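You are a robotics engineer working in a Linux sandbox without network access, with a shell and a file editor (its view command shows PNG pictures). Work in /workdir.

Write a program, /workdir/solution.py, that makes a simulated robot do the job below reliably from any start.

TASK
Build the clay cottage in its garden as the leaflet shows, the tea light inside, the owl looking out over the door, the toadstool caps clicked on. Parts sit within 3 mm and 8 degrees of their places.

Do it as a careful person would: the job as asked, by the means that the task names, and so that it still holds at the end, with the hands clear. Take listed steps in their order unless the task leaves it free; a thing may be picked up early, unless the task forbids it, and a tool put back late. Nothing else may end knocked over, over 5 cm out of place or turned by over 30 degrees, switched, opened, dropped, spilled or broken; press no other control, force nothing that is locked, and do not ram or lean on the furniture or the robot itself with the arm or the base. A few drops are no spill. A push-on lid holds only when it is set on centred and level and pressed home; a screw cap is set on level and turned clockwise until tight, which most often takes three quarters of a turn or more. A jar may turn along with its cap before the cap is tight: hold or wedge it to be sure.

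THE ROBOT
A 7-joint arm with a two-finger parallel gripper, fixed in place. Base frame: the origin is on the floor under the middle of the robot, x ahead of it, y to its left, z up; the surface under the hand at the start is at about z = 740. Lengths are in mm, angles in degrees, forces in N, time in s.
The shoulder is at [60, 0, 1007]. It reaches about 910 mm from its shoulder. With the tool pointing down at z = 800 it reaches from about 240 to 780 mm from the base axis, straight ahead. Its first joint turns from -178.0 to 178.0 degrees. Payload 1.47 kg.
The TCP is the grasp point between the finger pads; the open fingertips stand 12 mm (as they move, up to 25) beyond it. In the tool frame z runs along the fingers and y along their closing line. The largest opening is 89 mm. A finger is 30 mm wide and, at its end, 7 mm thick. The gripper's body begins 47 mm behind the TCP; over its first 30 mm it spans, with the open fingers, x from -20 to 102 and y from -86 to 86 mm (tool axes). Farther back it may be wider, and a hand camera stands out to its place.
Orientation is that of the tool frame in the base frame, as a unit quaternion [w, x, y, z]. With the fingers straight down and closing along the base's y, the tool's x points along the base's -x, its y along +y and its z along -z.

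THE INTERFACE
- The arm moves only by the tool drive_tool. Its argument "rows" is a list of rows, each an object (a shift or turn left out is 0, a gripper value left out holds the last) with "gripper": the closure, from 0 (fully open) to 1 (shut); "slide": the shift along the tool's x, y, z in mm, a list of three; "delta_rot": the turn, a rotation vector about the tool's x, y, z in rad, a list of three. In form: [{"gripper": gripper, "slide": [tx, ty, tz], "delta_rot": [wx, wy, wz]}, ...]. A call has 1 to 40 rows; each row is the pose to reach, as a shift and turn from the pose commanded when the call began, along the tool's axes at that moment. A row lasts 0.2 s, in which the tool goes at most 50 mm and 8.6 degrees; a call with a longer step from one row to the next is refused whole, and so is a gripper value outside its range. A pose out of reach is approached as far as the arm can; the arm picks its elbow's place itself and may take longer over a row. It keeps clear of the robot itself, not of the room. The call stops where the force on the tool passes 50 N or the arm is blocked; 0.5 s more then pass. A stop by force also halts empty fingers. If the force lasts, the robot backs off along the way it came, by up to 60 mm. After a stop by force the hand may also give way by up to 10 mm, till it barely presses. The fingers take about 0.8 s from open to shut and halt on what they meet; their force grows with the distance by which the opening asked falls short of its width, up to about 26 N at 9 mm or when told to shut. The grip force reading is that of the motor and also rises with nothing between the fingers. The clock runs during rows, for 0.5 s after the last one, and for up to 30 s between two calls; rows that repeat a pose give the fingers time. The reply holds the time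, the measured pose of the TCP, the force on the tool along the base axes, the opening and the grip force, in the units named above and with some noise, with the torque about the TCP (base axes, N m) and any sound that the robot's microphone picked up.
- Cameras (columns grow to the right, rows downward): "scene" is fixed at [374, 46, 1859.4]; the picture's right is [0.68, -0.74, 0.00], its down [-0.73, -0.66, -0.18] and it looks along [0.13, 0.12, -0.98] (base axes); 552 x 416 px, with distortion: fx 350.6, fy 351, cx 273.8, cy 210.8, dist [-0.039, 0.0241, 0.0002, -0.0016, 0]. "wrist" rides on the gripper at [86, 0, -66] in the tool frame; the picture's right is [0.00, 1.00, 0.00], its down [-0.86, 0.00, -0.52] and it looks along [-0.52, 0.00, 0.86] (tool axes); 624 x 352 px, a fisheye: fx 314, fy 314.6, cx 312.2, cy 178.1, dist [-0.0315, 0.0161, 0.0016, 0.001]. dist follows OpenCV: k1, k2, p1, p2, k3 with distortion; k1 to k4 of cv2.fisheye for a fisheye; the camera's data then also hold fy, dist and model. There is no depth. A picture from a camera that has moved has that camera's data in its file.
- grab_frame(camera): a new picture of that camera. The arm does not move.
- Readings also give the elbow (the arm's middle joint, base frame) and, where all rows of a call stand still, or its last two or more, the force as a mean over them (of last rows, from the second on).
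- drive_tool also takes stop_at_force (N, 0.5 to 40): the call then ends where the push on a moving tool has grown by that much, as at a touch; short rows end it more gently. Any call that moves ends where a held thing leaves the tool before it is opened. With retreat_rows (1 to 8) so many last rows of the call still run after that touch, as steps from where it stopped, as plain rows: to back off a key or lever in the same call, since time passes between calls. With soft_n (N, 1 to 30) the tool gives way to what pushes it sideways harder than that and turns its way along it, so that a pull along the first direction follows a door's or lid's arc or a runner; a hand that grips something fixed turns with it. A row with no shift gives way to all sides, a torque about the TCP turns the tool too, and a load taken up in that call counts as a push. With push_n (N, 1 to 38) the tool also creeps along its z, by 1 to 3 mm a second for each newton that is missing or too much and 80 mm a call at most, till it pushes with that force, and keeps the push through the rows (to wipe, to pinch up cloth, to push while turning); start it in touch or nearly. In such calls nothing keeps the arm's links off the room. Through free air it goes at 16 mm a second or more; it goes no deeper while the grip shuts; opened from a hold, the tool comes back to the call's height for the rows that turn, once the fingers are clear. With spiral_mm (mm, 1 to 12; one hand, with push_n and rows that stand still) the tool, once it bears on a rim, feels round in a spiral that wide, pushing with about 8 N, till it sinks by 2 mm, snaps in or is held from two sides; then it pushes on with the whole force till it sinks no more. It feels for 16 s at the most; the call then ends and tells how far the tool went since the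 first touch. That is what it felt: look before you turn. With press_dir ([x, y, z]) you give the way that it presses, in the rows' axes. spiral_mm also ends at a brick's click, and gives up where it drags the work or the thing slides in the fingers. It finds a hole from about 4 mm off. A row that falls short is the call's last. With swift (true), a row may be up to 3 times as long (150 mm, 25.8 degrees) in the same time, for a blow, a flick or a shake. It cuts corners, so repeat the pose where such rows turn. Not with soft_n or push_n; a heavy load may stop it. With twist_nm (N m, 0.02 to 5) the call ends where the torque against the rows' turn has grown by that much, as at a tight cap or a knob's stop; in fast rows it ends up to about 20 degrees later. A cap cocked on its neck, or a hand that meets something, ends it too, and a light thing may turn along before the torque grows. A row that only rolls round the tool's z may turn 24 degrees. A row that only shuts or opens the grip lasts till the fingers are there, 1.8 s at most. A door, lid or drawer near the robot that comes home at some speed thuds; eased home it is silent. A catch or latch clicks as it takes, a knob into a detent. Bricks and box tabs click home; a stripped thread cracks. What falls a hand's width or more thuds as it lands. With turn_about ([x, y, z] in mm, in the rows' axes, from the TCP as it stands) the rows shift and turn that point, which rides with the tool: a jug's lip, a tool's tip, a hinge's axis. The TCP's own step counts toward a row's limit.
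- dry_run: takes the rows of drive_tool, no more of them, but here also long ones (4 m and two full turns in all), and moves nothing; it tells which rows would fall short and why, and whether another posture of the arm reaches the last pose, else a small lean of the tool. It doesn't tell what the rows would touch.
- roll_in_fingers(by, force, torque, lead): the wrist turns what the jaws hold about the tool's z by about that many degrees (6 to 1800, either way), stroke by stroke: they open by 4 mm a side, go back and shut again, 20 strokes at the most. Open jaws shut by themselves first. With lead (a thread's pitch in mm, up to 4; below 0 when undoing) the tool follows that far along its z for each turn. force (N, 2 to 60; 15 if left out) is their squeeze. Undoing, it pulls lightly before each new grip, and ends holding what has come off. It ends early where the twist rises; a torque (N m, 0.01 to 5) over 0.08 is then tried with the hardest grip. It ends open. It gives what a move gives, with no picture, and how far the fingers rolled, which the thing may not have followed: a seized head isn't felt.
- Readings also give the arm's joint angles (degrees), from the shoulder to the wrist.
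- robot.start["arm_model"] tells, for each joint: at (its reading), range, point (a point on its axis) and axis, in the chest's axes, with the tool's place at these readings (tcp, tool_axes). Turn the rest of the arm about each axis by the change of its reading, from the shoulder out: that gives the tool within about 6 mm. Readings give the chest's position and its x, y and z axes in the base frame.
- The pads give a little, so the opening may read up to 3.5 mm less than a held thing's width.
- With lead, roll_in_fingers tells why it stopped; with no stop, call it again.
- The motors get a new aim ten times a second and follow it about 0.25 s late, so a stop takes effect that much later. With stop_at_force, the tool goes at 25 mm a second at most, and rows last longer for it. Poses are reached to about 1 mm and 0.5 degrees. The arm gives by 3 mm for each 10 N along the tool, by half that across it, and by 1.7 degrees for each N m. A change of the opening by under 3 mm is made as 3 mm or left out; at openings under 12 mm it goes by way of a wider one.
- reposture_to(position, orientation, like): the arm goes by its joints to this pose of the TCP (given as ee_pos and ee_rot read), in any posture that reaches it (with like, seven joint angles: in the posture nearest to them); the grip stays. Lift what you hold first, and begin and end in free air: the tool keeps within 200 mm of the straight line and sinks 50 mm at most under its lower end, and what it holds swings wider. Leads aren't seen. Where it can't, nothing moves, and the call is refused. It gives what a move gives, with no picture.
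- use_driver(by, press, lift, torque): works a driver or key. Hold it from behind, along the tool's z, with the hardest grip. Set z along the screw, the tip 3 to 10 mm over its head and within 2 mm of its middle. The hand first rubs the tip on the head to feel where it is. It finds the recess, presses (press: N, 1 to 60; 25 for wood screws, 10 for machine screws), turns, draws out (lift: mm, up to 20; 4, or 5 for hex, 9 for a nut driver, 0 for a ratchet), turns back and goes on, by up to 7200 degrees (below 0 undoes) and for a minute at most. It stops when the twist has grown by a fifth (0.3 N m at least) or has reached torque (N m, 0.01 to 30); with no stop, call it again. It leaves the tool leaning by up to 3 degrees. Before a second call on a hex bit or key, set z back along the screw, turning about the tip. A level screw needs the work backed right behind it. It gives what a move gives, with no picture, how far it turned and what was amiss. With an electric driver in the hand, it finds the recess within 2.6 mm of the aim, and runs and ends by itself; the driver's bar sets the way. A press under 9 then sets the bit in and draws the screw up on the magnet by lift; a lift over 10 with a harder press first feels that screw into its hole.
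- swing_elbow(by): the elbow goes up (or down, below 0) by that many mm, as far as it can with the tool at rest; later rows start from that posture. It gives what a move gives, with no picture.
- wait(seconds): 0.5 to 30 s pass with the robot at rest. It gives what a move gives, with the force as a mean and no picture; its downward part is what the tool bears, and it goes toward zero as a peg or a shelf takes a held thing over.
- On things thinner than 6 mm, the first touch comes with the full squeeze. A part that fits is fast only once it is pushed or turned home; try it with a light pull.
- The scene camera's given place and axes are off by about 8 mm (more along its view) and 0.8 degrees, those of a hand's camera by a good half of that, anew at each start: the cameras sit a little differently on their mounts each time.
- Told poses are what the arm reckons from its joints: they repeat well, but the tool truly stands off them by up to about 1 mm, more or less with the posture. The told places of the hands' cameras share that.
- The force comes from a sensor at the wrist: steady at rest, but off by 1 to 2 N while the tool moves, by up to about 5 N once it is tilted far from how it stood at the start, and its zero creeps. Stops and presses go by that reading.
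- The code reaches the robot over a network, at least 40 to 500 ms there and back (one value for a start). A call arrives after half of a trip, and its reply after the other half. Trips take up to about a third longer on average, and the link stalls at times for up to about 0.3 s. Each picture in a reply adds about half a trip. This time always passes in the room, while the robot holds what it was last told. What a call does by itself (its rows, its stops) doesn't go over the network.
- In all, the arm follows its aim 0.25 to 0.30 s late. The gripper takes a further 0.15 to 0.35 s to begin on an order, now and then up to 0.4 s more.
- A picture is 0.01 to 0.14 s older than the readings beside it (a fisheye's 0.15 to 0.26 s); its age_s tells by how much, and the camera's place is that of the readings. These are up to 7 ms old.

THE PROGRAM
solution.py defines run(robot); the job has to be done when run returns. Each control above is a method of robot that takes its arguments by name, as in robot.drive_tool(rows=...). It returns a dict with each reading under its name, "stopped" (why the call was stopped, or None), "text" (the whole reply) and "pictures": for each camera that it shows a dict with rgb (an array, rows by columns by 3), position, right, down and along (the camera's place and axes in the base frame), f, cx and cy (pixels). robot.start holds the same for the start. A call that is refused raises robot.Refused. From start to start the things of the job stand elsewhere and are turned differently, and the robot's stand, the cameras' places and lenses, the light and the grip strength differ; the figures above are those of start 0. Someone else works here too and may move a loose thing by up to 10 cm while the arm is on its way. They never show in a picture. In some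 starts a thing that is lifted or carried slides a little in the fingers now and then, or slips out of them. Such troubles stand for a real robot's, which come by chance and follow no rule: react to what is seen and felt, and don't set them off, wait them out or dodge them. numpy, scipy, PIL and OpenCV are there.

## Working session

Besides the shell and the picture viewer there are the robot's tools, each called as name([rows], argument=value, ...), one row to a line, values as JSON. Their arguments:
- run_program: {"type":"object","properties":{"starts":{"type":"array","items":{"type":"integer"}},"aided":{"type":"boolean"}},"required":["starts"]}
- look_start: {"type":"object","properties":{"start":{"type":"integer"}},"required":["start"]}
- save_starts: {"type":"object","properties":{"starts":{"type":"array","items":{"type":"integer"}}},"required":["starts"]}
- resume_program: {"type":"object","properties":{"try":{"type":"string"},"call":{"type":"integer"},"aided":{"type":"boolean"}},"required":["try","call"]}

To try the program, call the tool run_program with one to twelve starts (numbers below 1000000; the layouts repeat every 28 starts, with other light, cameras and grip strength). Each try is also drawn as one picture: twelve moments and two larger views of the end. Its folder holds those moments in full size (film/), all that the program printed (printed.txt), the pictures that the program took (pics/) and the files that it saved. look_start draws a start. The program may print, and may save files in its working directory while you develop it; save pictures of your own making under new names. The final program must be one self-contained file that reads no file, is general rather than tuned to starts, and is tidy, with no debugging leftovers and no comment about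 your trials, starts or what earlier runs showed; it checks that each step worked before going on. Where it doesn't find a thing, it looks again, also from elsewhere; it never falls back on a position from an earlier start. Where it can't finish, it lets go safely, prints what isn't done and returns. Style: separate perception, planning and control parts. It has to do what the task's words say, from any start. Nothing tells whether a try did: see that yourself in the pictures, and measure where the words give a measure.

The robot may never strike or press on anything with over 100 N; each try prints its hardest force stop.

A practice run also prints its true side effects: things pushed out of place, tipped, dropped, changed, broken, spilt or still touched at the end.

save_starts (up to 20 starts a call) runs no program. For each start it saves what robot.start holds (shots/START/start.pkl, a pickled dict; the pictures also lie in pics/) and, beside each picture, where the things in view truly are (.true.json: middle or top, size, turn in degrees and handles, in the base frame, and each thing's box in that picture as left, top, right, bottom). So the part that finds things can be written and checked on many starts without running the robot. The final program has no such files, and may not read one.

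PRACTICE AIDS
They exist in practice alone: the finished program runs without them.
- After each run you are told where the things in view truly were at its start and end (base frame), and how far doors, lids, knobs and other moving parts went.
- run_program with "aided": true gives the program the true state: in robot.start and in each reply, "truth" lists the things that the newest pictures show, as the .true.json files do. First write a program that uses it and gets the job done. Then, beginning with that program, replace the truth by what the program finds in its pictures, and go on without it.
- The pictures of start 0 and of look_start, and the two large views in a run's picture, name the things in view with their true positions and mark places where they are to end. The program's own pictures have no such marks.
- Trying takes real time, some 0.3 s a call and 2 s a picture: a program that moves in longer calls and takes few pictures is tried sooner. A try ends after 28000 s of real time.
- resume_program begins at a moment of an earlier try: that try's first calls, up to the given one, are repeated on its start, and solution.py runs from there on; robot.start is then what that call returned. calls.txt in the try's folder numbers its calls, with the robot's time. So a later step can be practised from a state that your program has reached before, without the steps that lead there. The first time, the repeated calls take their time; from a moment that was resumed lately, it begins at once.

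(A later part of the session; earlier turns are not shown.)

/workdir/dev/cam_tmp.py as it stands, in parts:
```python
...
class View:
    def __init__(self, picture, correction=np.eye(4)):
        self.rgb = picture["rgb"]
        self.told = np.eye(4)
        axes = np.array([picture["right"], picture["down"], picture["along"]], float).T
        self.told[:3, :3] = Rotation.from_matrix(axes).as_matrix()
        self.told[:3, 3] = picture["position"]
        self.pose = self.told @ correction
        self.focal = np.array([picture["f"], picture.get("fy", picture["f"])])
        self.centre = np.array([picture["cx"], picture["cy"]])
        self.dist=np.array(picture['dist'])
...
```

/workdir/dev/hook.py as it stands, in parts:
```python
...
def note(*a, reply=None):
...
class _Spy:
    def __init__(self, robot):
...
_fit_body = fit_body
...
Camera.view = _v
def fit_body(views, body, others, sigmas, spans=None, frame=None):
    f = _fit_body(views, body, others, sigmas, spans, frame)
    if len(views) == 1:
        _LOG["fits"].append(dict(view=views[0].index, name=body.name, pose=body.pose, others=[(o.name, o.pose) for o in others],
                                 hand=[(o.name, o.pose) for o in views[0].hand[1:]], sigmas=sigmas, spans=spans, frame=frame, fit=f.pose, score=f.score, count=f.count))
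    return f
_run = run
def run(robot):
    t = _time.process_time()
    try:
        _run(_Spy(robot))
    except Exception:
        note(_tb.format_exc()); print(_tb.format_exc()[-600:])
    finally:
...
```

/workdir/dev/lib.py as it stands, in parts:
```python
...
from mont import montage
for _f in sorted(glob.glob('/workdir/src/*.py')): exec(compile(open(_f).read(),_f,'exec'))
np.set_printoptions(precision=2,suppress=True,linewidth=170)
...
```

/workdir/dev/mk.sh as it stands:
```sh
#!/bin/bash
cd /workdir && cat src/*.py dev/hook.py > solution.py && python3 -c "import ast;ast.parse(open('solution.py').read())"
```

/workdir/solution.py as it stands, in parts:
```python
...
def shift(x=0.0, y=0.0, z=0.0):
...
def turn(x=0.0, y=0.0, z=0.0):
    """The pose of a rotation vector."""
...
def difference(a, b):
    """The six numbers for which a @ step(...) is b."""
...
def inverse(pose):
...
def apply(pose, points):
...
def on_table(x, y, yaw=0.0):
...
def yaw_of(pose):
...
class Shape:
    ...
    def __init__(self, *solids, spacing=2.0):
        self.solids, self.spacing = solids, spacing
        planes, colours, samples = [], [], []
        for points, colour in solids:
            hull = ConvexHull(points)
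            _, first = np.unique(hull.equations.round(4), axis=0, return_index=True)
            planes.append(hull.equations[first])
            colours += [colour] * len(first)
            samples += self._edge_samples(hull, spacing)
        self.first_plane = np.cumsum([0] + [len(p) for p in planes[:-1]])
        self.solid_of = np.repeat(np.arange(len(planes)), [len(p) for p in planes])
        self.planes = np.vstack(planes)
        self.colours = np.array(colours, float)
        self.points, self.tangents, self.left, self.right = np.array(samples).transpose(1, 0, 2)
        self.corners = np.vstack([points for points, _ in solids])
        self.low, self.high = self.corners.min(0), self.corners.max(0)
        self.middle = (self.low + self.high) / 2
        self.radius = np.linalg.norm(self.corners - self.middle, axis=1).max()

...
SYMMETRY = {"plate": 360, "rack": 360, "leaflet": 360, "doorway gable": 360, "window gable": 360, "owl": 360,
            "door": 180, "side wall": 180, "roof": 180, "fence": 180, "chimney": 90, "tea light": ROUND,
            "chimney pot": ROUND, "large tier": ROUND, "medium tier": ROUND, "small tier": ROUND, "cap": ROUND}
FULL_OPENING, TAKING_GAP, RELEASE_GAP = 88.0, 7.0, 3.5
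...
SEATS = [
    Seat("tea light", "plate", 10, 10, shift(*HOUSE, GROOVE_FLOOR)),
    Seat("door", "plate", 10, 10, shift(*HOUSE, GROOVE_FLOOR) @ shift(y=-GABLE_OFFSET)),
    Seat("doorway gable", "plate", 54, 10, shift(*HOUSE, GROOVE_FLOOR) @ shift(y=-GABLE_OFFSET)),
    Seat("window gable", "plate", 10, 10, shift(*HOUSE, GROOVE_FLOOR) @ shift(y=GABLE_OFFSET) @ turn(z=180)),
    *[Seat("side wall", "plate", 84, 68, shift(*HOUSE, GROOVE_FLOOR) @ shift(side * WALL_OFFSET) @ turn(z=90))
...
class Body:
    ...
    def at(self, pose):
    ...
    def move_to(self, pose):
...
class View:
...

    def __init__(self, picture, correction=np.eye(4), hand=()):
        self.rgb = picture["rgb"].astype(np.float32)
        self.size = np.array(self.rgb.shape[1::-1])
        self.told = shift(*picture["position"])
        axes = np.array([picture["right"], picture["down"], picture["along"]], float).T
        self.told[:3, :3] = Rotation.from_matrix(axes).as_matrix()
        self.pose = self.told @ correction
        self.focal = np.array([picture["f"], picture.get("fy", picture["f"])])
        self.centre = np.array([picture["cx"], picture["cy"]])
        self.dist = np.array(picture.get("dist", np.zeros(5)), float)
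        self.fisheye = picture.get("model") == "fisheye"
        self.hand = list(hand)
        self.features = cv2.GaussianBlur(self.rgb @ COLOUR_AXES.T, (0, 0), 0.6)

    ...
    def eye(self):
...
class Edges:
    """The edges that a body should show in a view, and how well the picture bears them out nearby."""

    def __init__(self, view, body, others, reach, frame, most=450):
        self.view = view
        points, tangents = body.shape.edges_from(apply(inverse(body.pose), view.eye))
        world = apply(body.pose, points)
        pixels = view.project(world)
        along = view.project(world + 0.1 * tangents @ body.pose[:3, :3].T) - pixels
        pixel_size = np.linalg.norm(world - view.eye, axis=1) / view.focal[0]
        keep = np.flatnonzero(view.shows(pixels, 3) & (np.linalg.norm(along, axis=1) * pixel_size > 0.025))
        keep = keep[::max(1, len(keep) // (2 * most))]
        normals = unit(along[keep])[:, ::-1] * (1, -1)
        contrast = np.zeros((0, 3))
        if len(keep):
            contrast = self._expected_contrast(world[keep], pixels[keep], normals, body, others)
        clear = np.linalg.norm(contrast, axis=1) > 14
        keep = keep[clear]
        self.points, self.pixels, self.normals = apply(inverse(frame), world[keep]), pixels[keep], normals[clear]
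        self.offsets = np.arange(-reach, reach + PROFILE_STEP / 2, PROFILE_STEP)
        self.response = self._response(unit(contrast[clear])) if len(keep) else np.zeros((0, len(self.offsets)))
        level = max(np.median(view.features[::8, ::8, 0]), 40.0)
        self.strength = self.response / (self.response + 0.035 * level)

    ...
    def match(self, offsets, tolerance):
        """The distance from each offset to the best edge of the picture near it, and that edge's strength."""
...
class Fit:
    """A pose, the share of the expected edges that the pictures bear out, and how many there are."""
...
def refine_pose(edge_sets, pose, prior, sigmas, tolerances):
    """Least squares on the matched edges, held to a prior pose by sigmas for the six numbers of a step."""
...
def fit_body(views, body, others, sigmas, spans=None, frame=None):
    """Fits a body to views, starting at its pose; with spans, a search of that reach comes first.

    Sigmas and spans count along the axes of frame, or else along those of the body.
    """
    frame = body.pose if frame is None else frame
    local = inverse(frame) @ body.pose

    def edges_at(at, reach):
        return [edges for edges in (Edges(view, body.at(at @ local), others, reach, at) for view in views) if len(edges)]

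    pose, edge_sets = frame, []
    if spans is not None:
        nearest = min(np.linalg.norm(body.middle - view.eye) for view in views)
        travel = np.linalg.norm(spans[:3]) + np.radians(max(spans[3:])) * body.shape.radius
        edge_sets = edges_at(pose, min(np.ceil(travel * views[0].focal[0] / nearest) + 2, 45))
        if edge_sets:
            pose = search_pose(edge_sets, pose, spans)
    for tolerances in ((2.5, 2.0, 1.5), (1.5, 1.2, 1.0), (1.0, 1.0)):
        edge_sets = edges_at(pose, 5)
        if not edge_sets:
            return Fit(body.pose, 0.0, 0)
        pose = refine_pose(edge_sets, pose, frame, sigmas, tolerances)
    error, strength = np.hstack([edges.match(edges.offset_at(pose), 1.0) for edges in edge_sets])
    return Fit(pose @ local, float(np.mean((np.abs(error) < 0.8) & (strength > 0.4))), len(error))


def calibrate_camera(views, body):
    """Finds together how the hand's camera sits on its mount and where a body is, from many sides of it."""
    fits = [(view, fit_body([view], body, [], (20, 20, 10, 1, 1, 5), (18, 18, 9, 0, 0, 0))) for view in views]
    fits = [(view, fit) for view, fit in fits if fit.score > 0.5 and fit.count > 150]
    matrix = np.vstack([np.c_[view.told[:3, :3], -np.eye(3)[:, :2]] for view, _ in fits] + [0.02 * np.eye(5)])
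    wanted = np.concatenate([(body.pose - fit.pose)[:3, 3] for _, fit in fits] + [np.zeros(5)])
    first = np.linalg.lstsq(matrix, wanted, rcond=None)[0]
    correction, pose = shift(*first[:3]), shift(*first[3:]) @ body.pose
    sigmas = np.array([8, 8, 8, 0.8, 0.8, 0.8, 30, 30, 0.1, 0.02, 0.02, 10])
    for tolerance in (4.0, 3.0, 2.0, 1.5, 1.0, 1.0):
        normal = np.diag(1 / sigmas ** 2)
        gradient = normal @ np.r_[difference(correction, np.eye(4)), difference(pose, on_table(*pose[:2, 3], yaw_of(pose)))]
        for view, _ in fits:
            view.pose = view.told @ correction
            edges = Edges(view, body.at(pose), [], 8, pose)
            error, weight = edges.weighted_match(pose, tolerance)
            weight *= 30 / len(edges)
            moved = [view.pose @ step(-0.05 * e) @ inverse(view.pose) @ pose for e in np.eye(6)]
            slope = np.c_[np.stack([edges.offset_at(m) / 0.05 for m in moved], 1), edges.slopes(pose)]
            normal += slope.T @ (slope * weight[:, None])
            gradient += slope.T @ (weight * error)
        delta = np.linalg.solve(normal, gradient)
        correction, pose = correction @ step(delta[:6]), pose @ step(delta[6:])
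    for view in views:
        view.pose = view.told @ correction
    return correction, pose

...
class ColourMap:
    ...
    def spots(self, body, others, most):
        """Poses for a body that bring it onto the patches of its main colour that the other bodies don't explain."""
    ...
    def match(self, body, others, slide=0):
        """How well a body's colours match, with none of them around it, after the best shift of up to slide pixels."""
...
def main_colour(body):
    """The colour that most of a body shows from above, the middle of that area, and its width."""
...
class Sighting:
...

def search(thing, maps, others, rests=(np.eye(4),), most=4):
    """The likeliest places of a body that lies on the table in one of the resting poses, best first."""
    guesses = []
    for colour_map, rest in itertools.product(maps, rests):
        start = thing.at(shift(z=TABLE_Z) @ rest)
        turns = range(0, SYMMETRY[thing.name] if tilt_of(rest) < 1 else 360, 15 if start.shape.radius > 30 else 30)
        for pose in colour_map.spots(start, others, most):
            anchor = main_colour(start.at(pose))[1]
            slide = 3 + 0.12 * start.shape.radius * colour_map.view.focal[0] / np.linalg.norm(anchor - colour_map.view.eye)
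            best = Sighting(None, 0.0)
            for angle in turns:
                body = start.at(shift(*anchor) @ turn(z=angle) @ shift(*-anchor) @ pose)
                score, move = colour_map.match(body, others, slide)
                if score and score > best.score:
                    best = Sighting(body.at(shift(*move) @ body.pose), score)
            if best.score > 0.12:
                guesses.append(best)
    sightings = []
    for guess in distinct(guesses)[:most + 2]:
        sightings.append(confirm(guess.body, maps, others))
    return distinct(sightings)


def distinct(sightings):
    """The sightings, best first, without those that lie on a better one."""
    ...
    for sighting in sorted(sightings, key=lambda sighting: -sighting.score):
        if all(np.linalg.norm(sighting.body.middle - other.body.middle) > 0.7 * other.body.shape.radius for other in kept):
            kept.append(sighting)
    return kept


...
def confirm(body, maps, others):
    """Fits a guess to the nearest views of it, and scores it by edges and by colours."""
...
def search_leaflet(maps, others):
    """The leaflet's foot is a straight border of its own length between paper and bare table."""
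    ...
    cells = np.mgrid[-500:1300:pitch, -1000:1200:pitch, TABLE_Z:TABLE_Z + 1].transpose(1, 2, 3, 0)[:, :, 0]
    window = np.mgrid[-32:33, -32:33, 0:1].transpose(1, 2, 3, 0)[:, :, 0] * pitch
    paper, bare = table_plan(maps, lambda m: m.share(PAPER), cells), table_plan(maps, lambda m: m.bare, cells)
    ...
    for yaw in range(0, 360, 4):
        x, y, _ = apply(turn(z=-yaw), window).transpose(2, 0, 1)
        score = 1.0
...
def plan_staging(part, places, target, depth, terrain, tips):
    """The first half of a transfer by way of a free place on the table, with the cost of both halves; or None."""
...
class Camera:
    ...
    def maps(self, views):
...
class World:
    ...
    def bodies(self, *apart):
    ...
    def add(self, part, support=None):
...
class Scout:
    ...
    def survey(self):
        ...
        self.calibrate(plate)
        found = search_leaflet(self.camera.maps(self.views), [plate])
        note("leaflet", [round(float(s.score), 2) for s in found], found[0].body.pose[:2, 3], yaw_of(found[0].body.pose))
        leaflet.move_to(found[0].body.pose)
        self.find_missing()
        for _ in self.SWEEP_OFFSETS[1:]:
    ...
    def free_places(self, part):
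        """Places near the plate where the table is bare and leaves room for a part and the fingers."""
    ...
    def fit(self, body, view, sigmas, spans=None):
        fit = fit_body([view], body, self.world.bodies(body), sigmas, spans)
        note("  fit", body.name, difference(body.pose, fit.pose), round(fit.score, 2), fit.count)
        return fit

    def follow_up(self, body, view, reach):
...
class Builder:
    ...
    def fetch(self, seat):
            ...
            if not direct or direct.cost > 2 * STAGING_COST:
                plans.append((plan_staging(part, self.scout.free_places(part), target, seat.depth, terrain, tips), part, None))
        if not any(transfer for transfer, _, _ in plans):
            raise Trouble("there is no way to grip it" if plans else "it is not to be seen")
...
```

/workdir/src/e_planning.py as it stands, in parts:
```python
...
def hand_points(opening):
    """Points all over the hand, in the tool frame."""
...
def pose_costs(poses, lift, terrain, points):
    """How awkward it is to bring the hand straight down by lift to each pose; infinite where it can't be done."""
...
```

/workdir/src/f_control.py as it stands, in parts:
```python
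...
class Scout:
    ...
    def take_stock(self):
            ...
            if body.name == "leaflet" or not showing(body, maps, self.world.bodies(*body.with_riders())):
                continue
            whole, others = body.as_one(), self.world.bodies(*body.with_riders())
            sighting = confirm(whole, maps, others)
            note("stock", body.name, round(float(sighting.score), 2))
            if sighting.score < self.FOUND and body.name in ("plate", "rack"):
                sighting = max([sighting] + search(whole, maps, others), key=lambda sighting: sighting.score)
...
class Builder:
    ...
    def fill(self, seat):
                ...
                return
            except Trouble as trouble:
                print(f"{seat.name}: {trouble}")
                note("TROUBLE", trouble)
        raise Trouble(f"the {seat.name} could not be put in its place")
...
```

```bash
cd /workdir && rm -rf /tmp/src_ctx7b && cp -r src /tmp/src_ctx7b && python3 - <<'E'
def sub(path, old, new, n=1):
    s=open(path).read(); assert s.count(old)==n,(path,old,s.count(old)); open(path,'w').write(s.replace(old,new))
G,K,V,S,P,C=['src/'+n+'.py' for n in 'a_geometry b_kit c_vision d_search e_planning f_control'.split()]
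sub(G,"self.solids, self.spacing = solids, spacing","self.solids = solids")
sub(V,"def __init__(self, picture, correction=np.eye(4), hand=()):","def __init__(self, picture, correction=np.eye(4)):")
sub(V,"self.hand = list(hand)","self.hand = []")
sub(V,"def __init__(self, view, body, others, reach, frame, most=450):","def __init__(self, view, body, others, reach, most=450):")
sub(V,"self.points, self.pixels, self.normals = apply(inverse(frame), world[keep]), pixels[keep], normals[clear]","self.points, self.pixels, self.normals = points[keep], pixels[keep], normals[clear]")
sub(V,'''def fit_body(views, body, others, sigmas, spans=None, frame=None):
    """Fits a body to views, starting at its pose; with spans, a search of that reach comes first.

    Sigmas and spans count along the axes of frame, or else along those of the body.
    """
    frame = body.pose if frame is None else frame
    local = inverse(frame) @ body.pose

    def edges_at(at, reach):
        return [edges for edges in (Edges(view, body.at(at @ local), others, reach, at) for view in views) if len(edges)]

    pose, edge_sets = frame, []
''','''def fit_body(views, body, others, sigmas, spans=None):
    """Fits a body to views, starting at its pose; with spans, a search of that reach comes first.

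    Sigmas and spans count along the axes of the body.
    """
    def edges_at(at, reach):
        return [edges for edges in (Edges(view, body.at(at), others, reach) for view in views) if len(edges)]

    pose = body.pose
''')
sub(V,"refine_pose(edge_sets, pose, frame, sigmas, tolerances)","refine_pose(edge_sets, pose, body.pose, sigmas, tolerances)")
sub(V,"return Fit(pose @ local, float","return Fit(pose, float")
sub(V,"Edges(view, body.at(pose), [], 8, pose)","Edges(view, body.at(pose), [], 8)")
sub(V,'''        gradient = normal @ np.r_[difference(correction, np.eye(4)), difference(pose, on_table(*pose[:2, 3], yaw_of(pose)))]
''','''        level = on_table(*pose[:2, 3], yaw_of(pose))
        gradient = normal @ np.r_[difference(correction, np.eye(4)), difference(pose, level)]
''')
s=open(S).read(); a=s.index('def search(thing'); b=s.index('def distinct(')
s=s[:a]+'''def search(thing, maps, others, most=4):
    """The likeliest places of a body that stands on the table, best first."""
    start, guesses = thing.at(on_table(0, 0)), []
    turns = range(0, SYMMETRY[thing.name], 15 if thing.shape.radius > 30 else 30)
    for colour_map in maps:
        view = colour_map.view
        for pose in colour_map.spots(start, others, most):
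            anchor = main_colour(start.at(pose))[1]
            slide = 3 + 0.12 * thing.shape.radius * view.focal[0] / np.linalg.norm(anchor - view.eye)
            best = Sighting(None, 0.0)
            for angle in turns:
                body = start.at(shift(*anchor) @ turn(z=angle) @ shift(*-anchor) @ pose)
                score, move = colour_map.match(body, others, slide)
                if score and score > best.score:
                    best = Sighting(body.at(shift(*move) @ body.pose), score)
            if best.score > 0.12:
                guesses.append(best)
    return distinct([confirm(guess.body, maps, others) for guess in distinct(guesses)[:most + 2]])


'''+s[b:]
open(S,'w').write(s)
sub(S,'''        if all(np.linalg.norm(sighting.body.middle - other.body.middle) > 0.7 * other.body.shape.radius for other in kept):
''','''        middle = sighting.body.middle
        if all(np.linalg.norm(middle - other.body.middle) > 0.7 * other.body.shape.radius for other in kept):
''')
sub(S,"    window = np.mgrid[-32:33","    around = np.mgrid[-32:33")
sub(S,"apply(turn(z=-yaw), window)","apply(turn(z=-yaw), around)")
sub(C,'''        fit = fit_body([view], body, self.world.bodies(body), sigmas, spans)
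        note("  fit", body.name, difference(body.pose, fit.pose), round(fit.score, 2), fit.count)
        return fit
''','''        return fit_body([view], body, self.world.bodies(body), sigmas, spans)
''')
sub(C,'''                plans.append((plan_staging(part, self.scout.free_places(part), target, seat.depth, terrain, tips), part, None))
''','''                places = self.scout.free_places(part)
                plans.append((plan_staging(part, places, target, seat.depth, terrain, tips), part, None))
''')
sub(C,'''        found = search_leaflet(self.camera.maps(self.views), [plate])
        note("leaflet", [round(float(s.score), 2) for s in found], found[0].body.pose[:2, 3], yaw_of(found[0].body.pose))
        leaflet.move_to(found[0].body.pose)
''','''        leaflet.move_to(search_leaflet(self.camera.maps(self.views), [plate])[0].body.pose)
''')
H='dev/hook.py'
sub(H,"def fit_body(views, body, others, sigmas, spans=None, frame=None):\n    f = _fit_body(views, body, others, sigmas, spans, frame)\n",
 "def fit_body(views, body, others, sigmas, spans=None):\n    f = _fit_body(views, body, others, sigmas, spans)\n    if len(views) == 1 and max(sigmas) < 10: note('  fit', body.name, difference(body.pose, f.pose), round(f.score, 2), f.count)\n")
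sub(H," frame=frame,","")
E
cat > dev/final.py <<'E'
"""Builds the final solution.py: the sources without the development notes."""
import ast,glob
s=''.join(open(f).read() for f in sorted(glob.glob('/workdir/src/*.py')))
L=s.split('\n'); drop=set()
for n in ast.walk(ast.parse(s)):
    if isinstance(n,ast.Expr) and isinstance(n.value,ast.Call) and getattr(n.value.func,'id','')=='note':
        drop|=set(range(n.lineno-1,n.end_lineno))
out='\n'.join(l for i,l in enumerate(L) if i not in drop)
import re
out=re.sub(r'\n+(# =+\n# [A-Z])',r'\n\n\n\1',out)
tree=ast.parse(out); assert 'note(' not in out
open('/workdir/solution.py','w').write(out)
words=re.findall(r'[A-Za-z_]\w*',out)
import collections; cnt=collections.Counter(words); defs=set()
for n in ast.walk(tree):
    if isinstance(n,(ast.FunctionDef,ast.ClassDef)): defs.add(n.name)
    if isinstance(n,ast.Name) and isinstance(n.ctx,ast.Store): defs.add(n.id)
    if isinstance(n,ast.Attribute) and isinstance(n.ctx,ast.Store): defs.add(n.attr)
    if isinstance(n,ast.arg): defs.add(n.arg)
print('once only:',[d for d in defs if cnt[d]<2])
for f in ast.walk(tree):
    if isinstance(f,ast.FunctionDef):
        st={n.id for n in ast.walk(f) if isinstance(n,ast.Name) and isinstance(n.ctx,ast.Store)}|{a.arg for a in f.args.args}
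        ld={n.id for n in ast.walk(f) if isinstance(n,ast.Name) and isinstance(n.ctx,ast.Load)}
        if st-ld-{'_','self'}: print('unused in',f.name,st-ld-{'_','self'})
print(len(out.split('\n')),'lines; long:',[(i+1,len(l)) for i,l in enumerate(out.split('\n')) if len(l)>120])
E
python3 dev/final.py
```

```text
once only: ['run', '__len__']
1785 lines; long: [(1058, 124)]
```

```bash
cd /workdir && sed -n 1058p solution.py && python3 - <<'E'
def sub(path, old, new, n=1):
    s=open(path).read(); assert s.count(old)==n,(path,old,s.count(old)); open(path,'w').write(s.replace(old,new))
P,C='src/e_planning.py','src/f_control.py'
sub(P,'''            continue
        opening = grip.opening(TAKING_GAP + abs(np.sin(np.radians(tip))) * part.shape.high[2])
        taking = pose_costs([pose @ turn(x=tip) @ grip.tool for pose in sources], grip.depth, terrain, hand_points(opening))
''','''            continue
        opening = grip.opening(TAKING_GAP + abs(np.sin(np.radians(tip))) * part.shape.high[2])
        taking = pose_costs([pose @ turn(x=tip) @ grip.tool for pose in sources], grip.depth, terrain,
                            hand_points(opening))
''')
sub(C,'''    except Trouble as trouble:
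        print(f"Stopped: {trouble}. Not done: {', '.join(seat.name for seat in SEATS if seat not in builder.done)}.")
''','''    except Exception as trouble:
        left = ", ".join(seat.name for seat in SEATS if seat not in builder.done)
        print(f"Stopped: {trouble}. Not done: {left}.")
''')
E
python3 dev/final.py; cp solution.py /tmp/final_v1.py; md5sum solution.py
```

```text
        taking = pose_costs([pose @ turn(x=tip) @ grip.tool for pose in sources], grip.depth, terrain, hand_points(opening))
once only: ['run', '__len__']
1787 lines; long: []
32b52a35c99577a86a7c50f48af490c7  solution.py
```

run_program(starts=[155,156,157,158,159,160,161,162,163,164])

```text
start 155: the program ran to its end; ended at 1015 s after 423 calls; force stops 0; side effects: none; picture: runs/029_start155/film.png
truly, at the start (base frame, mm): garden plate middle [444.0, 369.0, 780.0], turned -39.0 degrees; electric tea light middle [279.0, 194.0, 758.0], turned -25.0 degrees; cottage door middle [154.0, 401.0, 773.0], turned -49.0 degrees; doorway gable middle [274.0, 504.0, 802.0], turned -49.0 degrees; cottage side wall middle [193.0, 435.0, 782.0], turned -49.0 degrees; window gable middle [313.0, 538.0, 802.0], turned -49.0 degrees; cottage side wall middle [232.0, 469.0, 782.0], turned -49.0 degrees; cottage roof middle [629.0, 187.0, 783.0], turned -36.0 degrees; chimney middle [756.0, 127.0, 759.0], turned 51.0 degrees; chimney pot middle [731.0, 82.0, 748.0], turned 92.0 degrees; little owl middle [697.0, 277.0, 759.0], turned 82.0 degrees; large fir tier middle [132.0, 651.0, 750.0], turned 142.0 degrees; medium fir tier middle [251.0, 727.0, 750.0], turned 4.0 degrees; small fir tier middle [232.0, 318.0, 757.0], turned 29.0 degrees; picket fence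 middle [436.0, 120.0, 759.0], turned 38.0 degrees; picket fence middle [561.0, -23.0, 759.0], turned 43.0 degrees
truly, at the end (base frame, mm): garden plate middle [444.0, 369.0, 780.0], turned -39.0 degrees; cottage door middle [400.0, 382.0, 771.0], turned 141.0 degrees; doorway gable middle [401.0, 384.0, 800.0], turned -39.0 degrees; cottage roof middle [427.0, 415.0, 841.0], turned -39.0 degrees; chimney middle [450.0, 443.0, 894.0], turned 51.0 degrees; chimney pot middle [450.0, 443.0, 913.0], turned 141.0 degrees; little owl middle [404.0, 387.0, 894.0], turned -38.0 degrees; large fir tier middle [527.0, 356.0, 780.0], turned -2.0 degrees; medium fir tier middle [527.0, 357.0, 800.0], turned -35.0 degrees; small fir tier middle [527.0, 357.0, 827.0], turned -4.0 degrees; picket fence middle [420.0, 294.0, 763.0], turned -39.0 degrees; picket fence middle [353.0, 348.0, 763.0], turned -39.0 degrees; toadstool cap middle [470.0, 320.0, 781.0], turned 40.0 degrees; toadstool cap middle [509.0, 298.0, 781.0], turned 97.0 degrees; slab holder middle [232.0, 469.0, 747.0], turned -49.0 degrees
The cottage and its garden are built.

start 156: the program ran to its end; ended at 1407 s after 599 calls; force stops 0; side effects: none; picture: runs/029_start156/film.png
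truly, at the start (base frame, mm): garden plate middle [412.0, 231.0, 780.0], turned -37.0 degrees; electric tea light middle [681.0, -53.0, 758.0], turned -61.0 degrees; cottage door middle [191.0, 346.0, 773.0], turned -34.0 degrees; doorway gable middle [279.0, 478.0, 802.0], turned -34.0 degrees; cottage side wall middle [220.0, 389.0, 782.0], turned -34.0 degrees; window gable middle [308.0, 521.0, 802.0], turned -34.0 degrees; cottage side wall middle [249.0, 432.0, 782.0], turned -34.0 degrees; cottage roof middle [683.0, 119.0, 783.0], turned -156.0 degrees; chimney middle [475.0, 24.0, 759.0], turned 143.0 degrees; chimney pot middle [337.0, 91.0, 748.0], turned 151.0 degrees; little owl middle [593.0, -34.0, 759.0], turned -11.0 degrees; large fir tier middle [348.0, 608.0, 750.0], turned 129.0 degrees; medium fir tier middle [419.0, 508.0, 750.0], turned -179.0 degrees; small fir tier middle [232.0, 621.0, 757.0], turned 2.0 degrees; picket fence middle [800.0, 35.0, 759.0], turned -119.0 degrees; picket fence middle [628.0, -153.0, 759.0], turned 160.0 degrees
truly, at the end (base frame, mm): garden plate middle [413.0, 232.0, 780.0], turned -36.0 degrees; cottage door middle [369.0, 242.0, 771.0], turned 144.0 degrees; doorway gable middle [370.0, 244.0, 800.0], turned -36.0 degrees; cottage side wall middle [426.0, 253.0, 780.0], turned -126.0 degrees; cottage roof middle [394.0, 276.0, 841.0], turned -36.0 degrees; chimney middle [415.0, 305.0, 894.0], turned -126.0 degrees; chimney pot middle [415.0, 304.0, 913.0], turned 172.0 degrees; little owl middle [373.0, 247.0, 894.0], turned -36.0 degrees; large fir tier middle [496.0, 223.0, 780.0], turned 135.0 degrees; medium fir tier middle [497.0, 224.0, 800.0], turned 125.0 degrees; small fir tier middle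 [497.0, 224.0, 827.0], turned -14.0 degrees; picket fence middle [392.0, 155.0, 763.0], turned -36.0 degrees; picket fence middle [323.0, 206.0, 763.0], turned -36.0 degrees; toadstool cap middle [442.0, 183.0, 781.0], turned -61.0 degrees; toadstool cap middle [483.0, 164.0, 781.0], turned -9.0 degrees
large tier: it is not between the fingers
large tier: the arm was stopped (stopped in row 19: the held thing left the tool; the commanded pose is now the measured one)
The cottage and its garden are built.

start 157: the program ran to its end; ended at 973 s after 421 calls; force stops 0; side effects: none; picture: runs/029_start157/film.png
truly, at the start (base frame, mm): garden plate middle [520.0, 237.0, 780.0], turned -45.0 degrees; electric tea light middle [604.0, 53.0, 758.0], turned 14.0 degrees; cottage door middle [223.0, 353.0, 773.0], turned -66.0 degrees; doorway gable middle [368.0, 417.0, 802.0], turned -66.0 degrees; cottage side wall middle [270.0, 374.0, 782.0], turned -66.0 degrees; window gable middle [415.0, 438.0, 802.0], turned -66.0 degrees; cottage side wall middle [318.0, 395.0, 782.0], turned -66.0 degrees; cottage roof middle [848.0, 104.0, 783.0], turned 89.0 degrees; chimney middle [547.0, 18.0, 759.0], turned 47.0 degrees; chimney pot middle [700.0, -73.0, 748.0], turned -71.0 degrees; little owl middle [722.0, 59.0, 759.0], turned -159.0 degrees; large fir tier middle [476.0, 520.0, 750.0], turned 46.0 degrees; medium fir tier middle [571.0, 479.0, 750.0], turned -33.0 degrees; small fir tier middle [250.0, 641.0, 757.0], turned -126.0 degrees; picket fence middle [541.0, -59.0, 759.0], turned 135.0 degrees; picket fence middle [707.0, 257.0, 759.0], turned -142.0 degrees
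truly, at the end (base frame, mm): garden plate middle [520.0, 237.0, 780.0], turned -45.0 degrees; cottage door middle [478.0, 254.0, 771.0], turned 135.0 degrees; doorway gable middle [479.0, 255.0, 800.0], turned -45.0 degrees; cottage roof middle [507.0, 284.0, 841.0], turned 135.0 degrees; chimney middle [533.0, 309.0, 894.0], turned 135.0 degrees; chimney pot middle [533.0, 308.0, 913.0], turned -32.0 degrees; little owl middle [482.0, 258.0, 894.0], turned -46.0 degrees; large fir tier middle [600.0, 217.0, 780.0], turned -73.0 degrees; medium fir tier middle [601.0, 216.0, 800.0], turned 150.0 degrees; small fir tier middle [601.0, 216.0, 827.0], turned -168.0 degrees; picket fence middle [427.0, 226.0, 763.0], turned -45.0 degrees; picket fence middle [487.0, 166.0, 763.0], turned 135.0 degrees; toadstool cap middle [578.0, 159.0, 781.0], turned 56.0 degrees; toadstool cap middle [541.0, 185.0, 781.0], turned 105.0 degrees
The cottage and its garden are built.

start 158: the program ran to its end; ended at 986 s after 414 calls; force stops 0; side effects: none; picture: runs/029_start158/film.png
truly, at the start (base frame, mm): garden plate middle [443.0, 474.0, 780.0], turned 46.0 degrees; electric tea light middle [480.0, 189.0, 758.0], turned -166.0 degrees; cottage door middle [192.0, 461.0, 773.0], turned -45.0 degrees; doorway gable middle [303.0, 573.0, 802.0], turned -45.0 degrees; cottage side wall middle [228.0, 497.0, 782.0], turned -45.0 degrees; window gable middle [340.0, 610.0, 802.0], turned -45.0 degrees; cottage side wall middle [265.0, 534.0, 782.0], turned -45.0 degrees; cottage roof middle [680.0, 272.0, 783.0], turned 89.0 degrees; chimney middle [462.0, 277.0, 759.0], turned -114.0 degrees; chimney pot middle [562.0, 197.0, 748.0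], turned 97.0 degrees; little owl middle [624.0, 109.0, 759.0], turned -148.0 degrees; large fir tier middle [57.0, 657.0, 750.0], turned 2.0 degrees; medium fir tier middle [188.0, 580.0, 750.0], turned 45.0 degrees; picket fence middle [770.0, -30.0, 759.0], turned 18.0 degrees; picket fence middle [559.0, 333.0, 759.0], turned 90.0 degrees; toadstool cap middle [586.0, 35.0, 749.0], turned 21.0 degrees
truly, at the end (base frame, mm): garden plate middle [443.0, 474.0, 780.0], turned 46.0 degrees; cottage door middle [426.0, 432.0, 771.0], turned -134.0 degrees; doorway gable middle [425.0, 433.0, 800.0], turned 46.0 degrees; cottage side wall middle [369.0, 432.0, 780.0], turned -44.0 degrees; window gable middle [368.0, 488.0, 800.0], turned -133.0 degrees; cottage roof middle [396.0, 461.0, 841.0], turned -134.0 degrees; chimney middle [369.0, 486.0, 894.0], turned -133.0 degrees; chimney pot middle [369.0, 487.0, 913.0], turned 132.0 degrees; little owl middle [422.0, 437.0, 894.0], turned 46.0 degrees; large fir tier middle [462.0, 555.0, 780.0], turned -42.0 degrees; medium fir tier middle [462.0, 555.0, 800.0], turned 25.0 degrees; small fir tier middle [462.0, 556.0, 827.0], turned 12.0 degrees; picket fence middle [516.0, 444.0, 763.0], turned -134.0 degrees; picket fence middle [457.0, 382.0, 763.0], turned 46.0 degrees; toadstool cap middle [494.0, 497.0, 781.0], turned 84.0 degrees; toadstool cap middle [519.0, 534.0, 781.0], turned -140.0 degrees
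The cottage and its garden are built.

start 159: the program ran to its end; ended at 1129 s after 432 calls; force stops 0; side effects: none; picture: runs/029_start159/film.png
truly, at the start (base frame, mm): garden plate middle [450.0, 243.0, 780.0], turned 156.0 degrees; electric tea light middle [865.0, 114.0, 758.0], turned 43.0 degrees; cottage door middle [266.0, 357.0, 773.0], turned -42.0 degrees; doorway gable middle [372.0, 475.0, 802.0], turned -42.0 degrees; cottage side wall middle [301.0, 396.0, 782.0], turned -42.0 degrees; window gable middle [406.0, 514.0, 802.0], turned -42.0 degrees; cottage side wall middle [335.0, 434.0, 782.0], turned -42.0 degrees; cottage roof middle [734.0, 127.0, 783.0], turned -43.0 degrees; chimney middle [577.0, 75.0, 759.0], turned 71.0 degrees; chimney pot middle [786.0, 39.0, 748.0], turned 180.0 degrees; little owl middle [692.0, 41.0, 759.0], turned -125.0 degrees; large fir tier middle [226.0, 481.0, 750.0], turned -147.0 degrees; medium fir tier middle [529.0, 431.0, 750.0], turned 119.0 degrees; small fir tier middle [407.0, 594.0, 757.0], turned 126.0 degrees; picket fence middle [622.0, 25.0, 759.0], turned 8.0 degrees; picket fence middle [661.0, -120.0, 759.0], turned -79.0 degrees
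truly, at the end (base frame, mm): 
large tier: the arm was stopped (stopped in row 6: the held thing left the tool; the commanded pose is now the measured one)
large tier: it is not to be seen
large tier: it is not to be seen
large tier: it is not to be seen
large tier: the large tier is not where it was
large tier: the large tier is not where it was
Stopped: the large tier could not be put in its place. Not done: large tier, medium tier, small tier, cap, cap, fence, fence.

start 160: the program ran to its end; ended at 978 s after 414 calls; force stops 0; side effects: none; picture: runs/029_start160/film.png
truly, at the start (base frame, mm): garden plate middle [470.0, 16.0, 780.0], turned -178.0 degrees; electric tea light middle [404.0, -442.0, 758.0], turned 90.0 degrees; cottage door middle [397.0, 182.0, 773.0], turned -70.0 degrees; doorway gable middle [546.0, 236.0, 802.0], turned -70.0 degrees; cottage side wall middle [446.0, 200.0, 782.0], turned -70.0 degrees; window gable middle [595.0, 254.0, 802.0], turned -70.0 degrees; cottage side wall middle [495.0, 218.0, 782.0], turned -70.0 degrees; cottage roof middle [416.0, -290.0, 783.0], turned -134.0 degrees; chimney middle [409.0, -135.0, 759.0], turned 166.0 degrees; chimney pot middle [585.0, -272.0, 748.0], turned 92.0 degrees; little owl middle [328.0, -416.0, 759.0], turned -22.0 degrees; large fir tier middle [422.0, 344.0, 750.0], turned 21.0 degrees; medium fir tier middle [672.0, 382.0, 750.0], turned 6.0 degrees; small fir tier middle [324.0, 179.0, 757.0], turned 163.0 degrees; picket fence middle [624.0, -289.0, 759.0], turned 74.0 degrees; picket fence middle [499.0, -428.0, 759.0], turned 24.0 degrees
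truly, at the end (base frame, mm): garden plate middle [470.0, 16.0, 780.0], turned -178.0 degrees; cottage door middle [512.0, 35.0, 771.0], turned -177.0 degrees; doorway gable middle [512.0, 33.0, 800.0], turned -178.0 degrees; window gable middle [515.0, -46.0, 800.0], turned 3.0 degrees; cottage roof middle [514.0, -7.0, 841.0], turned -177.0 degrees; chimney middle [516.0, -42.0, 894.0], turned 93.0 degrees; chimney pot middle [516.0, -43.0, 913.0], turned 104.0 degrees; little owl middle [513.0, 29.0, 894.0], turned -177.0 degrees; large fir tier middle [401.0, -29.0, 780.0], turned 128.0 degrees; medium fir tier middle [401.0, -30.0, 800.0], turned -67.0 degrees; small fir tier middle [401.0, -30.0, 827.0], turned 81.0 degrees; picket fence middle [440.0, 88.0, 763.0], turned -177.0 degrees; picket fence middle [525.0, 92.0, 763.0], turned -177.0 degrees; toadstool cap middle [374.0, 25.0, 781.0], turned -125.0 degrees; toadstool cap middle [417.0, 35.0, 781.0], turned 140.0 degrees; slab holder middle [495.0, 218.0, 747.0], turned -70.0 degrees
The cottage and its garden are built.

start 161: the program ran to its end; ended at 1023 s after 419 calls; force stops 0; side effects: none; picture: runs/029_start161/film.png
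truly, at the start (base frame, mm): garden plate middle [524.0, 327.0, 780.0], turned 14.0 degrees; electric tea light middle [632.0, -73.0, 758.0], turned -79.0 degrees; cottage door middle [214.0, 370.0, 773.0], turned -55.0 degrees; doorway gable middle [345.0, 460.0, 802.0], turned -55.0 degrees; cottage side wall middle [257.0, 400.0, 782.0], turned -55.0 degrees; window gable middle [388.0, 490.0, 802.0], turned -55.0 degrees; cottage side wall middle [300.0, 429.0, 782.0], turned -55.0 degrees; cottage roof middle [668.0, 105.0, 783.0], turned -42.0 degrees; chimney middle [388.0, 195.0, 759.0], turned -168.0 degrees; chimney pot middle [681.0, 232.0, 748.0], turned -117.0 degrees; little owl middle [447.0, 90.0, 759.0], turned -120.0 degrees; large fir tier middle [359.0, 626.0, 750.0], turned 101.0 degrees; medium fir tier middle [194.0, 527.0, 750.0], turned -161.0 degrees; small fir tier middle [296.0, 249.0, 757.0], turned -174.0 degrees; picket fence middle [812.0, 172.0, 759.0], turned 176.0 degrees; picket fence middle [735.0, 2.0, 759.0], turned -67.0 degrees
truly, at the end (base frame, mm): garden plate middle [524.0, 327.0, 780.0], turned 14.0 degrees; cottage door middle [488.0, 299.0, 771.0], turned -166.0 degrees; doorway gable middle [488.0, 301.0, 800.0], turned 14.0 degrees; cottage roof middle [478.0, 340.0, 841.0], turned 14.0 degrees; chimney middle [469.0, 375.0, 894.0], turned -165.0 degrees; chimney pot middle [469.0, 375.0, 913.0], turned -96.0 degrees; little owl middle [487.0, 306.0, 894.0], turned 14.0 degrees; large fir tier middle [583.0, 385.0, 780.0], turned 55.0 degrees; medium fir tier middle [583.0, 385.0, 800.0], turned 153.0 degrees; small fir tier middle [583.0, 386.0, 827.0], turned -179.0 degrees; picket fence middle [570.0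, 262.0, 763.0], turned 14.0 degrees; picket fence middle [486.0, 241.0, 763.0], turned 14.0 degrees; toadstool cap middle [621.0, 337.0, 781.0], turned -26.0 degrees; toadstool cap middle [580.0, 318.0, 781.0], turned 133.0 degrees
The cottage and its garden are built.

start 162: the program ran to its end; ended at 1134 s after 448 calls; force stops 0; side effects: none; picture: runs/029_start162/film.png
truly, at the start (base frame, mm): garden plate middle [461.0, 468.0, 780.0], turned -170.0 degrees; electric tea light middle [757.0, 310.0, 758.0], turned -75.0 degrees; cottage door middle [225.0, 515.0, 773.0], turned -35.0 degrees; doorway gable middle [316.0, 644.0, 802.0], turned -35.0 degrees; cottage side wall middle [255.0, 557.0, 782.0], turned -35.0 degrees; window gable middle [346.0, 687.0, 802.0], turned -35.0 degrees; cottage side wall middle [285.0, 600.0, 782.0], turned -35.0 degrees; cottage roof middle [626.0, 298.0, 783.0], turned -42.0 degrees; chimney middle [366.0, 259.0, 759.0], turned 140.0 degrees; chimney pot middle [639.0, 58.0, 748.0], turned -86.0 degrees; little owl middle [714.0, 81.0, 759.0], turned -30.0 degrees; large fir tier middle [14.0, 626.0, 750.0], turned -141.0 degrees; medium fir tier middle [157.0, 730.0, 750.0], turned 149.0 degrees; small fir tier middle [253.0, 697.0, 757.0], turned 133.0 degrees; picket fence middle [579.0, 101.0, 759.0], turned -49.0 degrees; picket fence middle [697.0, 188.0, 759.0], turned 37.0 degrees
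truly, at the end (base frame, mm): garden plate middle [461.0, 468.0, 780.0], turned -170.0 degrees; doorway gable middle [500.0, 491.0, 800.0], turned -170.0 degrees; window gable middle [513.0, 413.0, 800.0], turned 10.0 degrees; cottage side wall middle [467.0, 445.0, 780.0], turned -80.0 degrees; cottage roof middle [507.0, 452.0, 841.0], turned 10.0 degrees; chimney middle [513.0, 416.0, 894.0], turned 99.0 degrees; chimney pot middle [513.0, 416.0, 913.0], turned -51.0 degrees; little owl middle [501.0, 488.0, 894.0], turned -170.0 degrees; large fir tier middle [398.0, 415.0, 780.0], turned -53.0 degrees; medium fir tier middle [397.0, 415.0, 800.0], turned 119.0 degrees; small fir tier middle [398.0, 415.0, 827.0], turned 79.0 degrees; picket fence middle [421.0, 536.0, 763.0], turned 10.0 degrees; picket fence middle [506.0, 551.0, 763.0], turned -171.0 degrees; toadstool cap middle [364.0, 466.0, 781.0], turned 111.0 degrees; toadstool cap middle [406.0, 481.0, 781.0], turned 114.0 degrees
medium tier: the medium tier is not where it was
The cottage and its garden are built.

start 163: the program ran to its end; ended at 942 s after 412 calls; force stops 0; side effects: none; picture: runs/029_start163/film.png
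truly, at the start (base frame, mm): garden plate middle [435.0, 104.0, 780.0], turned 177.0 degrees; electric tea light middle [637.0, 26.0, 758.0], turned -120.0 degrees; cottage door middle [373.0, 315.0, 773.0], turned -100.0 degrees; doorway gable middle [529.0, 289.0, 802.0], turned -100.0 degrees; cottage side wall middle [424.0, 306.0, 782.0], turned -100.0 degrees; window gable middle [581.0, 280.0, 802.0], turned -100.0 degrees; cottage side wall middle [476.0, 298.0, 782.0], turned -100.0 degrees; cottage roof middle [644.0, -292.0, 783.0], turned -133.0 degrees; chimney middle [396.0, -51.0, 759.0], turned 6.0 degrees; chimney pot middle [510.0, -145.0, 748.0], turned -108.0 degrees; little owl middle [339.0, -49.0, 759.0], turned -125.0 degrees; large fir tier middle [405.0, 471.0, 750.0], turned 15.0 degrees; medium fir tier middle [654.0, 412.0, 750.0], turned 167.0 degrees; small fir tier middle [495.0, 494.0, 757.0], turned 122.0 degrees; picket fence middle [374.0, -260.0, 759.0], turned -78.0 degrees; picket fence middle [471.0, -290.0, 759.0], turned 15.0 degrees
truly, at the end (base frame, mm): garden plate middle [435.0, 104.0, 780.0], turned 177.0 degrees; cottage door middle [478.0, 120.0, 771.0], turned 177.0 degrees; doorway gable middle [477.0, 118.0, 800.0], turned 177.0 degrees; window gable middle [474.0, 39.0, 800.0], turned -2.0 degrees; cottage roof middle [476.0, 77.0, 841.0], turned -2.0 degrees; chimney middle [474.0, 42.0, 894.0], turned 88.0 degrees; chimney pot middle [475.0, 42.0, 913.0], turned -86.0 degrees; little owl middle [477.0, 113.0, 894.0], turned -177.0 degrees; large fir tier middle [361.0, 65.0, 780.0], turned 103.0 degrees; medium fir tier middle [362.0, 66.0, 800.0], turned -164.0 degrees; small fir tier middle [362.0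, 66.0, 827.0], turned 126.0 degrees; picket fence middle [411.0, 180.0, 763.0], turned -3.0 degrees; picket fence middle [497.0, 175.0, 763.0], turned 177.0 degrees; toadstool cap middle [340.0, 122.0, 781.0], turned -19.0 degrees; toadstool cap middle [384.0, 129.0, 782.0], turned 178.0 degrees; slab holder middle [476.0, 298.0, 747.0], turned -100.0 degrees
The cottage and its garden are built.

start 164: the program ran to its end; ended at 955 s after 412 calls; force stops 0; side effects: none; picture: runs/029_start164/film.png
truly, at the start (base frame, mm): garden plate middle [507.0, 415.0, 780.0], turned -55.0 degrees; electric tea light middle [482.0, 115.0, 758.0], turned -65.0 degrees; cottage door middle [233.0, 421.0, 773.0], turned -31.0 degrees; doorway gable middle [314.0, 557.0, 802.0], turned -31.0 degrees; cottage side wall middle [260.0, 465.0, 782.0], turned -31.0 degrees; window gable middle [340.0, 602.0, 802.0], turned -31.0 degrees; cottage side wall middle [286.0, 510.0, 782.0], turned -31.0 degrees; cottage roof middle [722.0, 228.0, 783.0], turned 140.0 degrees; chimney middle [423.0, 213.0, 759.0], turned -135.0 degrees; chimney pot middle [336.0, 252.0, 748.0], turned -138.0 degrees; little owl middle [512.0, 165.0, 759.0], turned -146.0 degrees; large fir tier middle [145.0, 601.0, 750.0], turned 46.0 degrees; medium fir tier middle [360.0, 681.0, 750.0], turned -112.0 degrees; small fir tier middle [257.0, 665.0, 757.0], turned -8.0 degrees; picket fence middle [746.0, 10.0, 759.0], turned 66.0 degrees; picket fence middle [868.0, 122.0, 759.0], turned 115.0 degrees
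truly, at the end (base frame, mm): garden plate middle [507.0, 415.0, 780.0], turned -55.0 degrees; cottage door middle [468.0, 440.0, 771.0], turned -55.0 degrees; doorway gable middle [471.0, 441.0, 800.0], turned -55.0 degrees; cottage roof middle [504.0, 464.0, 841.0], turned 125.0 degrees; chimney middle [533.0, 484.0, 894.0], turned -145.0 degrees; chimney pot middle [533.0, 484.0, 913.0], turned -135.0 degrees; little owl middle [474.0, 443.0, 894.0], turned -57.0 degrees; large fir tier middle [583.0, 380.0, 780.0], turned -101.0 degrees; medium fir tier middle [582.0, 380.0, 800.0], turned -135.0 degrees; small fir tier middle [583.0, 380.0, 827.0], turned -58.0 degrees; picket fence middle [413.0, 420.0, 763.0], turned 125.0 degrees; picket fence middle [463.0, 350.0, 763.0], turned 124.0 degrees; toadstool cap middle [519.0, 360.0, 781.0], turned 19.0 degrees; toadstool cap middle [550.0, 328.0, 781.0], turned 21.0 degrees; slab holder middle [286.0, 510.0, 747.0], turned -31.0 degrees
The cottage and its garden are built.
```

View /workdir/runs/029_start159/film.png

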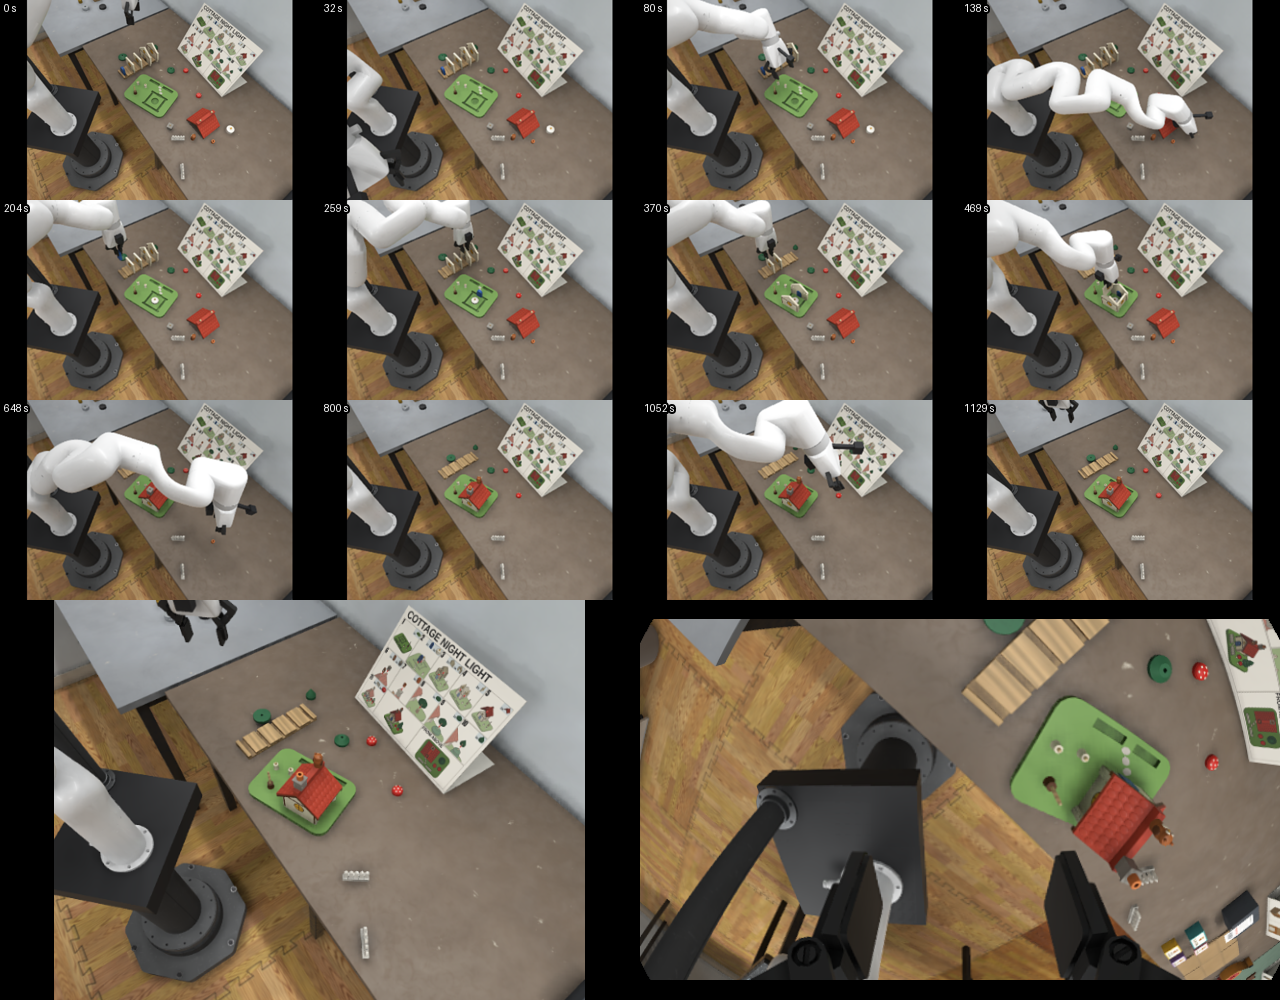

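```bash
cd /workdir && ls runs/029_start159 runs/029_start159/film; sed -n 255,285p runs/029_start159/calls.txt | cut -c1-170; ls runs/029_start159/pics | tail -130 | grep png | tr '\n' ' '
```

```text
runs/029_start159:
calls.txt
film
film.png
pics
printed.txt
solution.py

runs/029_start159/film:
00_0s.png
01_32s.png
02_80s.png
03_138s.png
04_204s.png
05_259s.png
06_370s.png
07_469s.png
08_648s.png
09_800s.png
10_1052s.png
11_1129s.png
255 701.8 s grab_frame
256 705.3 s drive_tool
257 707.8 s drive_tool
258 710.5 s drive_tool
259 713.0 s drive_tool
260 714.4 s drive_tool
261 717.6 s drive_tool
262 719.4 s reposture_to
263 721.4 s drive_tool
264 724.4 s drive_tool
265 724.8 s grab_frame
266 728.8 s drive_tool
267 729.2 s grab_frame
268 733.1 s drive_tool
269 733.7 s grab_frame
270 737.5 s drive_tool
271 738.0 s grab_frame
272 741.9 s drive_tool
273 742.4 s grab_frame
274 746.2 s drive_tool
275 746.8 s grab_frame
276 750.2 s drive_tool
277 750.7 s grab_frame
278 754.9 s drive_tool
279 755.4 s grab_frame
280 759.4 s drive_tool
281 759.9 s grab_frame
282 764.0 s drive_tool
283 764.5 s grab_frame
284 773.9 s drive_tool
285 777.0 s drive_tool
317_wrist.png 319_wrist.png 321_wrist.png 324_wrist.png 326_wrist.png 329_wrist.png 333_wrist.png 338_wrist.png 341_wrist.png 343_wrist.png 345_wrist.png 347_wrist.png 349_wrist.png 351_wrist.png 353_wrist.png 355_wrist.png 357_wrist.png 361_wrist.png 363_wrist.png 368_wrist.png 370_wrist.png 372_wrist.png 374_wrist.png 376_wrist.png 378_wrist.png 381_wrist.png 383_wrist.png 385_wrist.png 387_wrist.png 390_wrist.png 394_wrist.png 400_wrist.png 402_wrist.png 404_wrist.png 406_wrist.png 408_wrist.png 410_wrist.png 412_wrist.png 414_wrist.png 416_wrist.png 418_wrist.png 422_wrist.png 424_wrist.png 427_wrist.png 430_wrist.png 433_wrist.png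 435_wrist.png 437_wrist.png 442_wrist.png 444_wrist.png 446_wrist.png 449_wrist.png 451_wrist.png 453_wrist.png 455_wrist.png 457_wrist.png 459_wrist.png 461_wrist.png 464_wrist.png 466_wrist.png 469_wrist.png 473_wrist.png 476_wrist.png 478_wrist.png 480_wrist.png 
```

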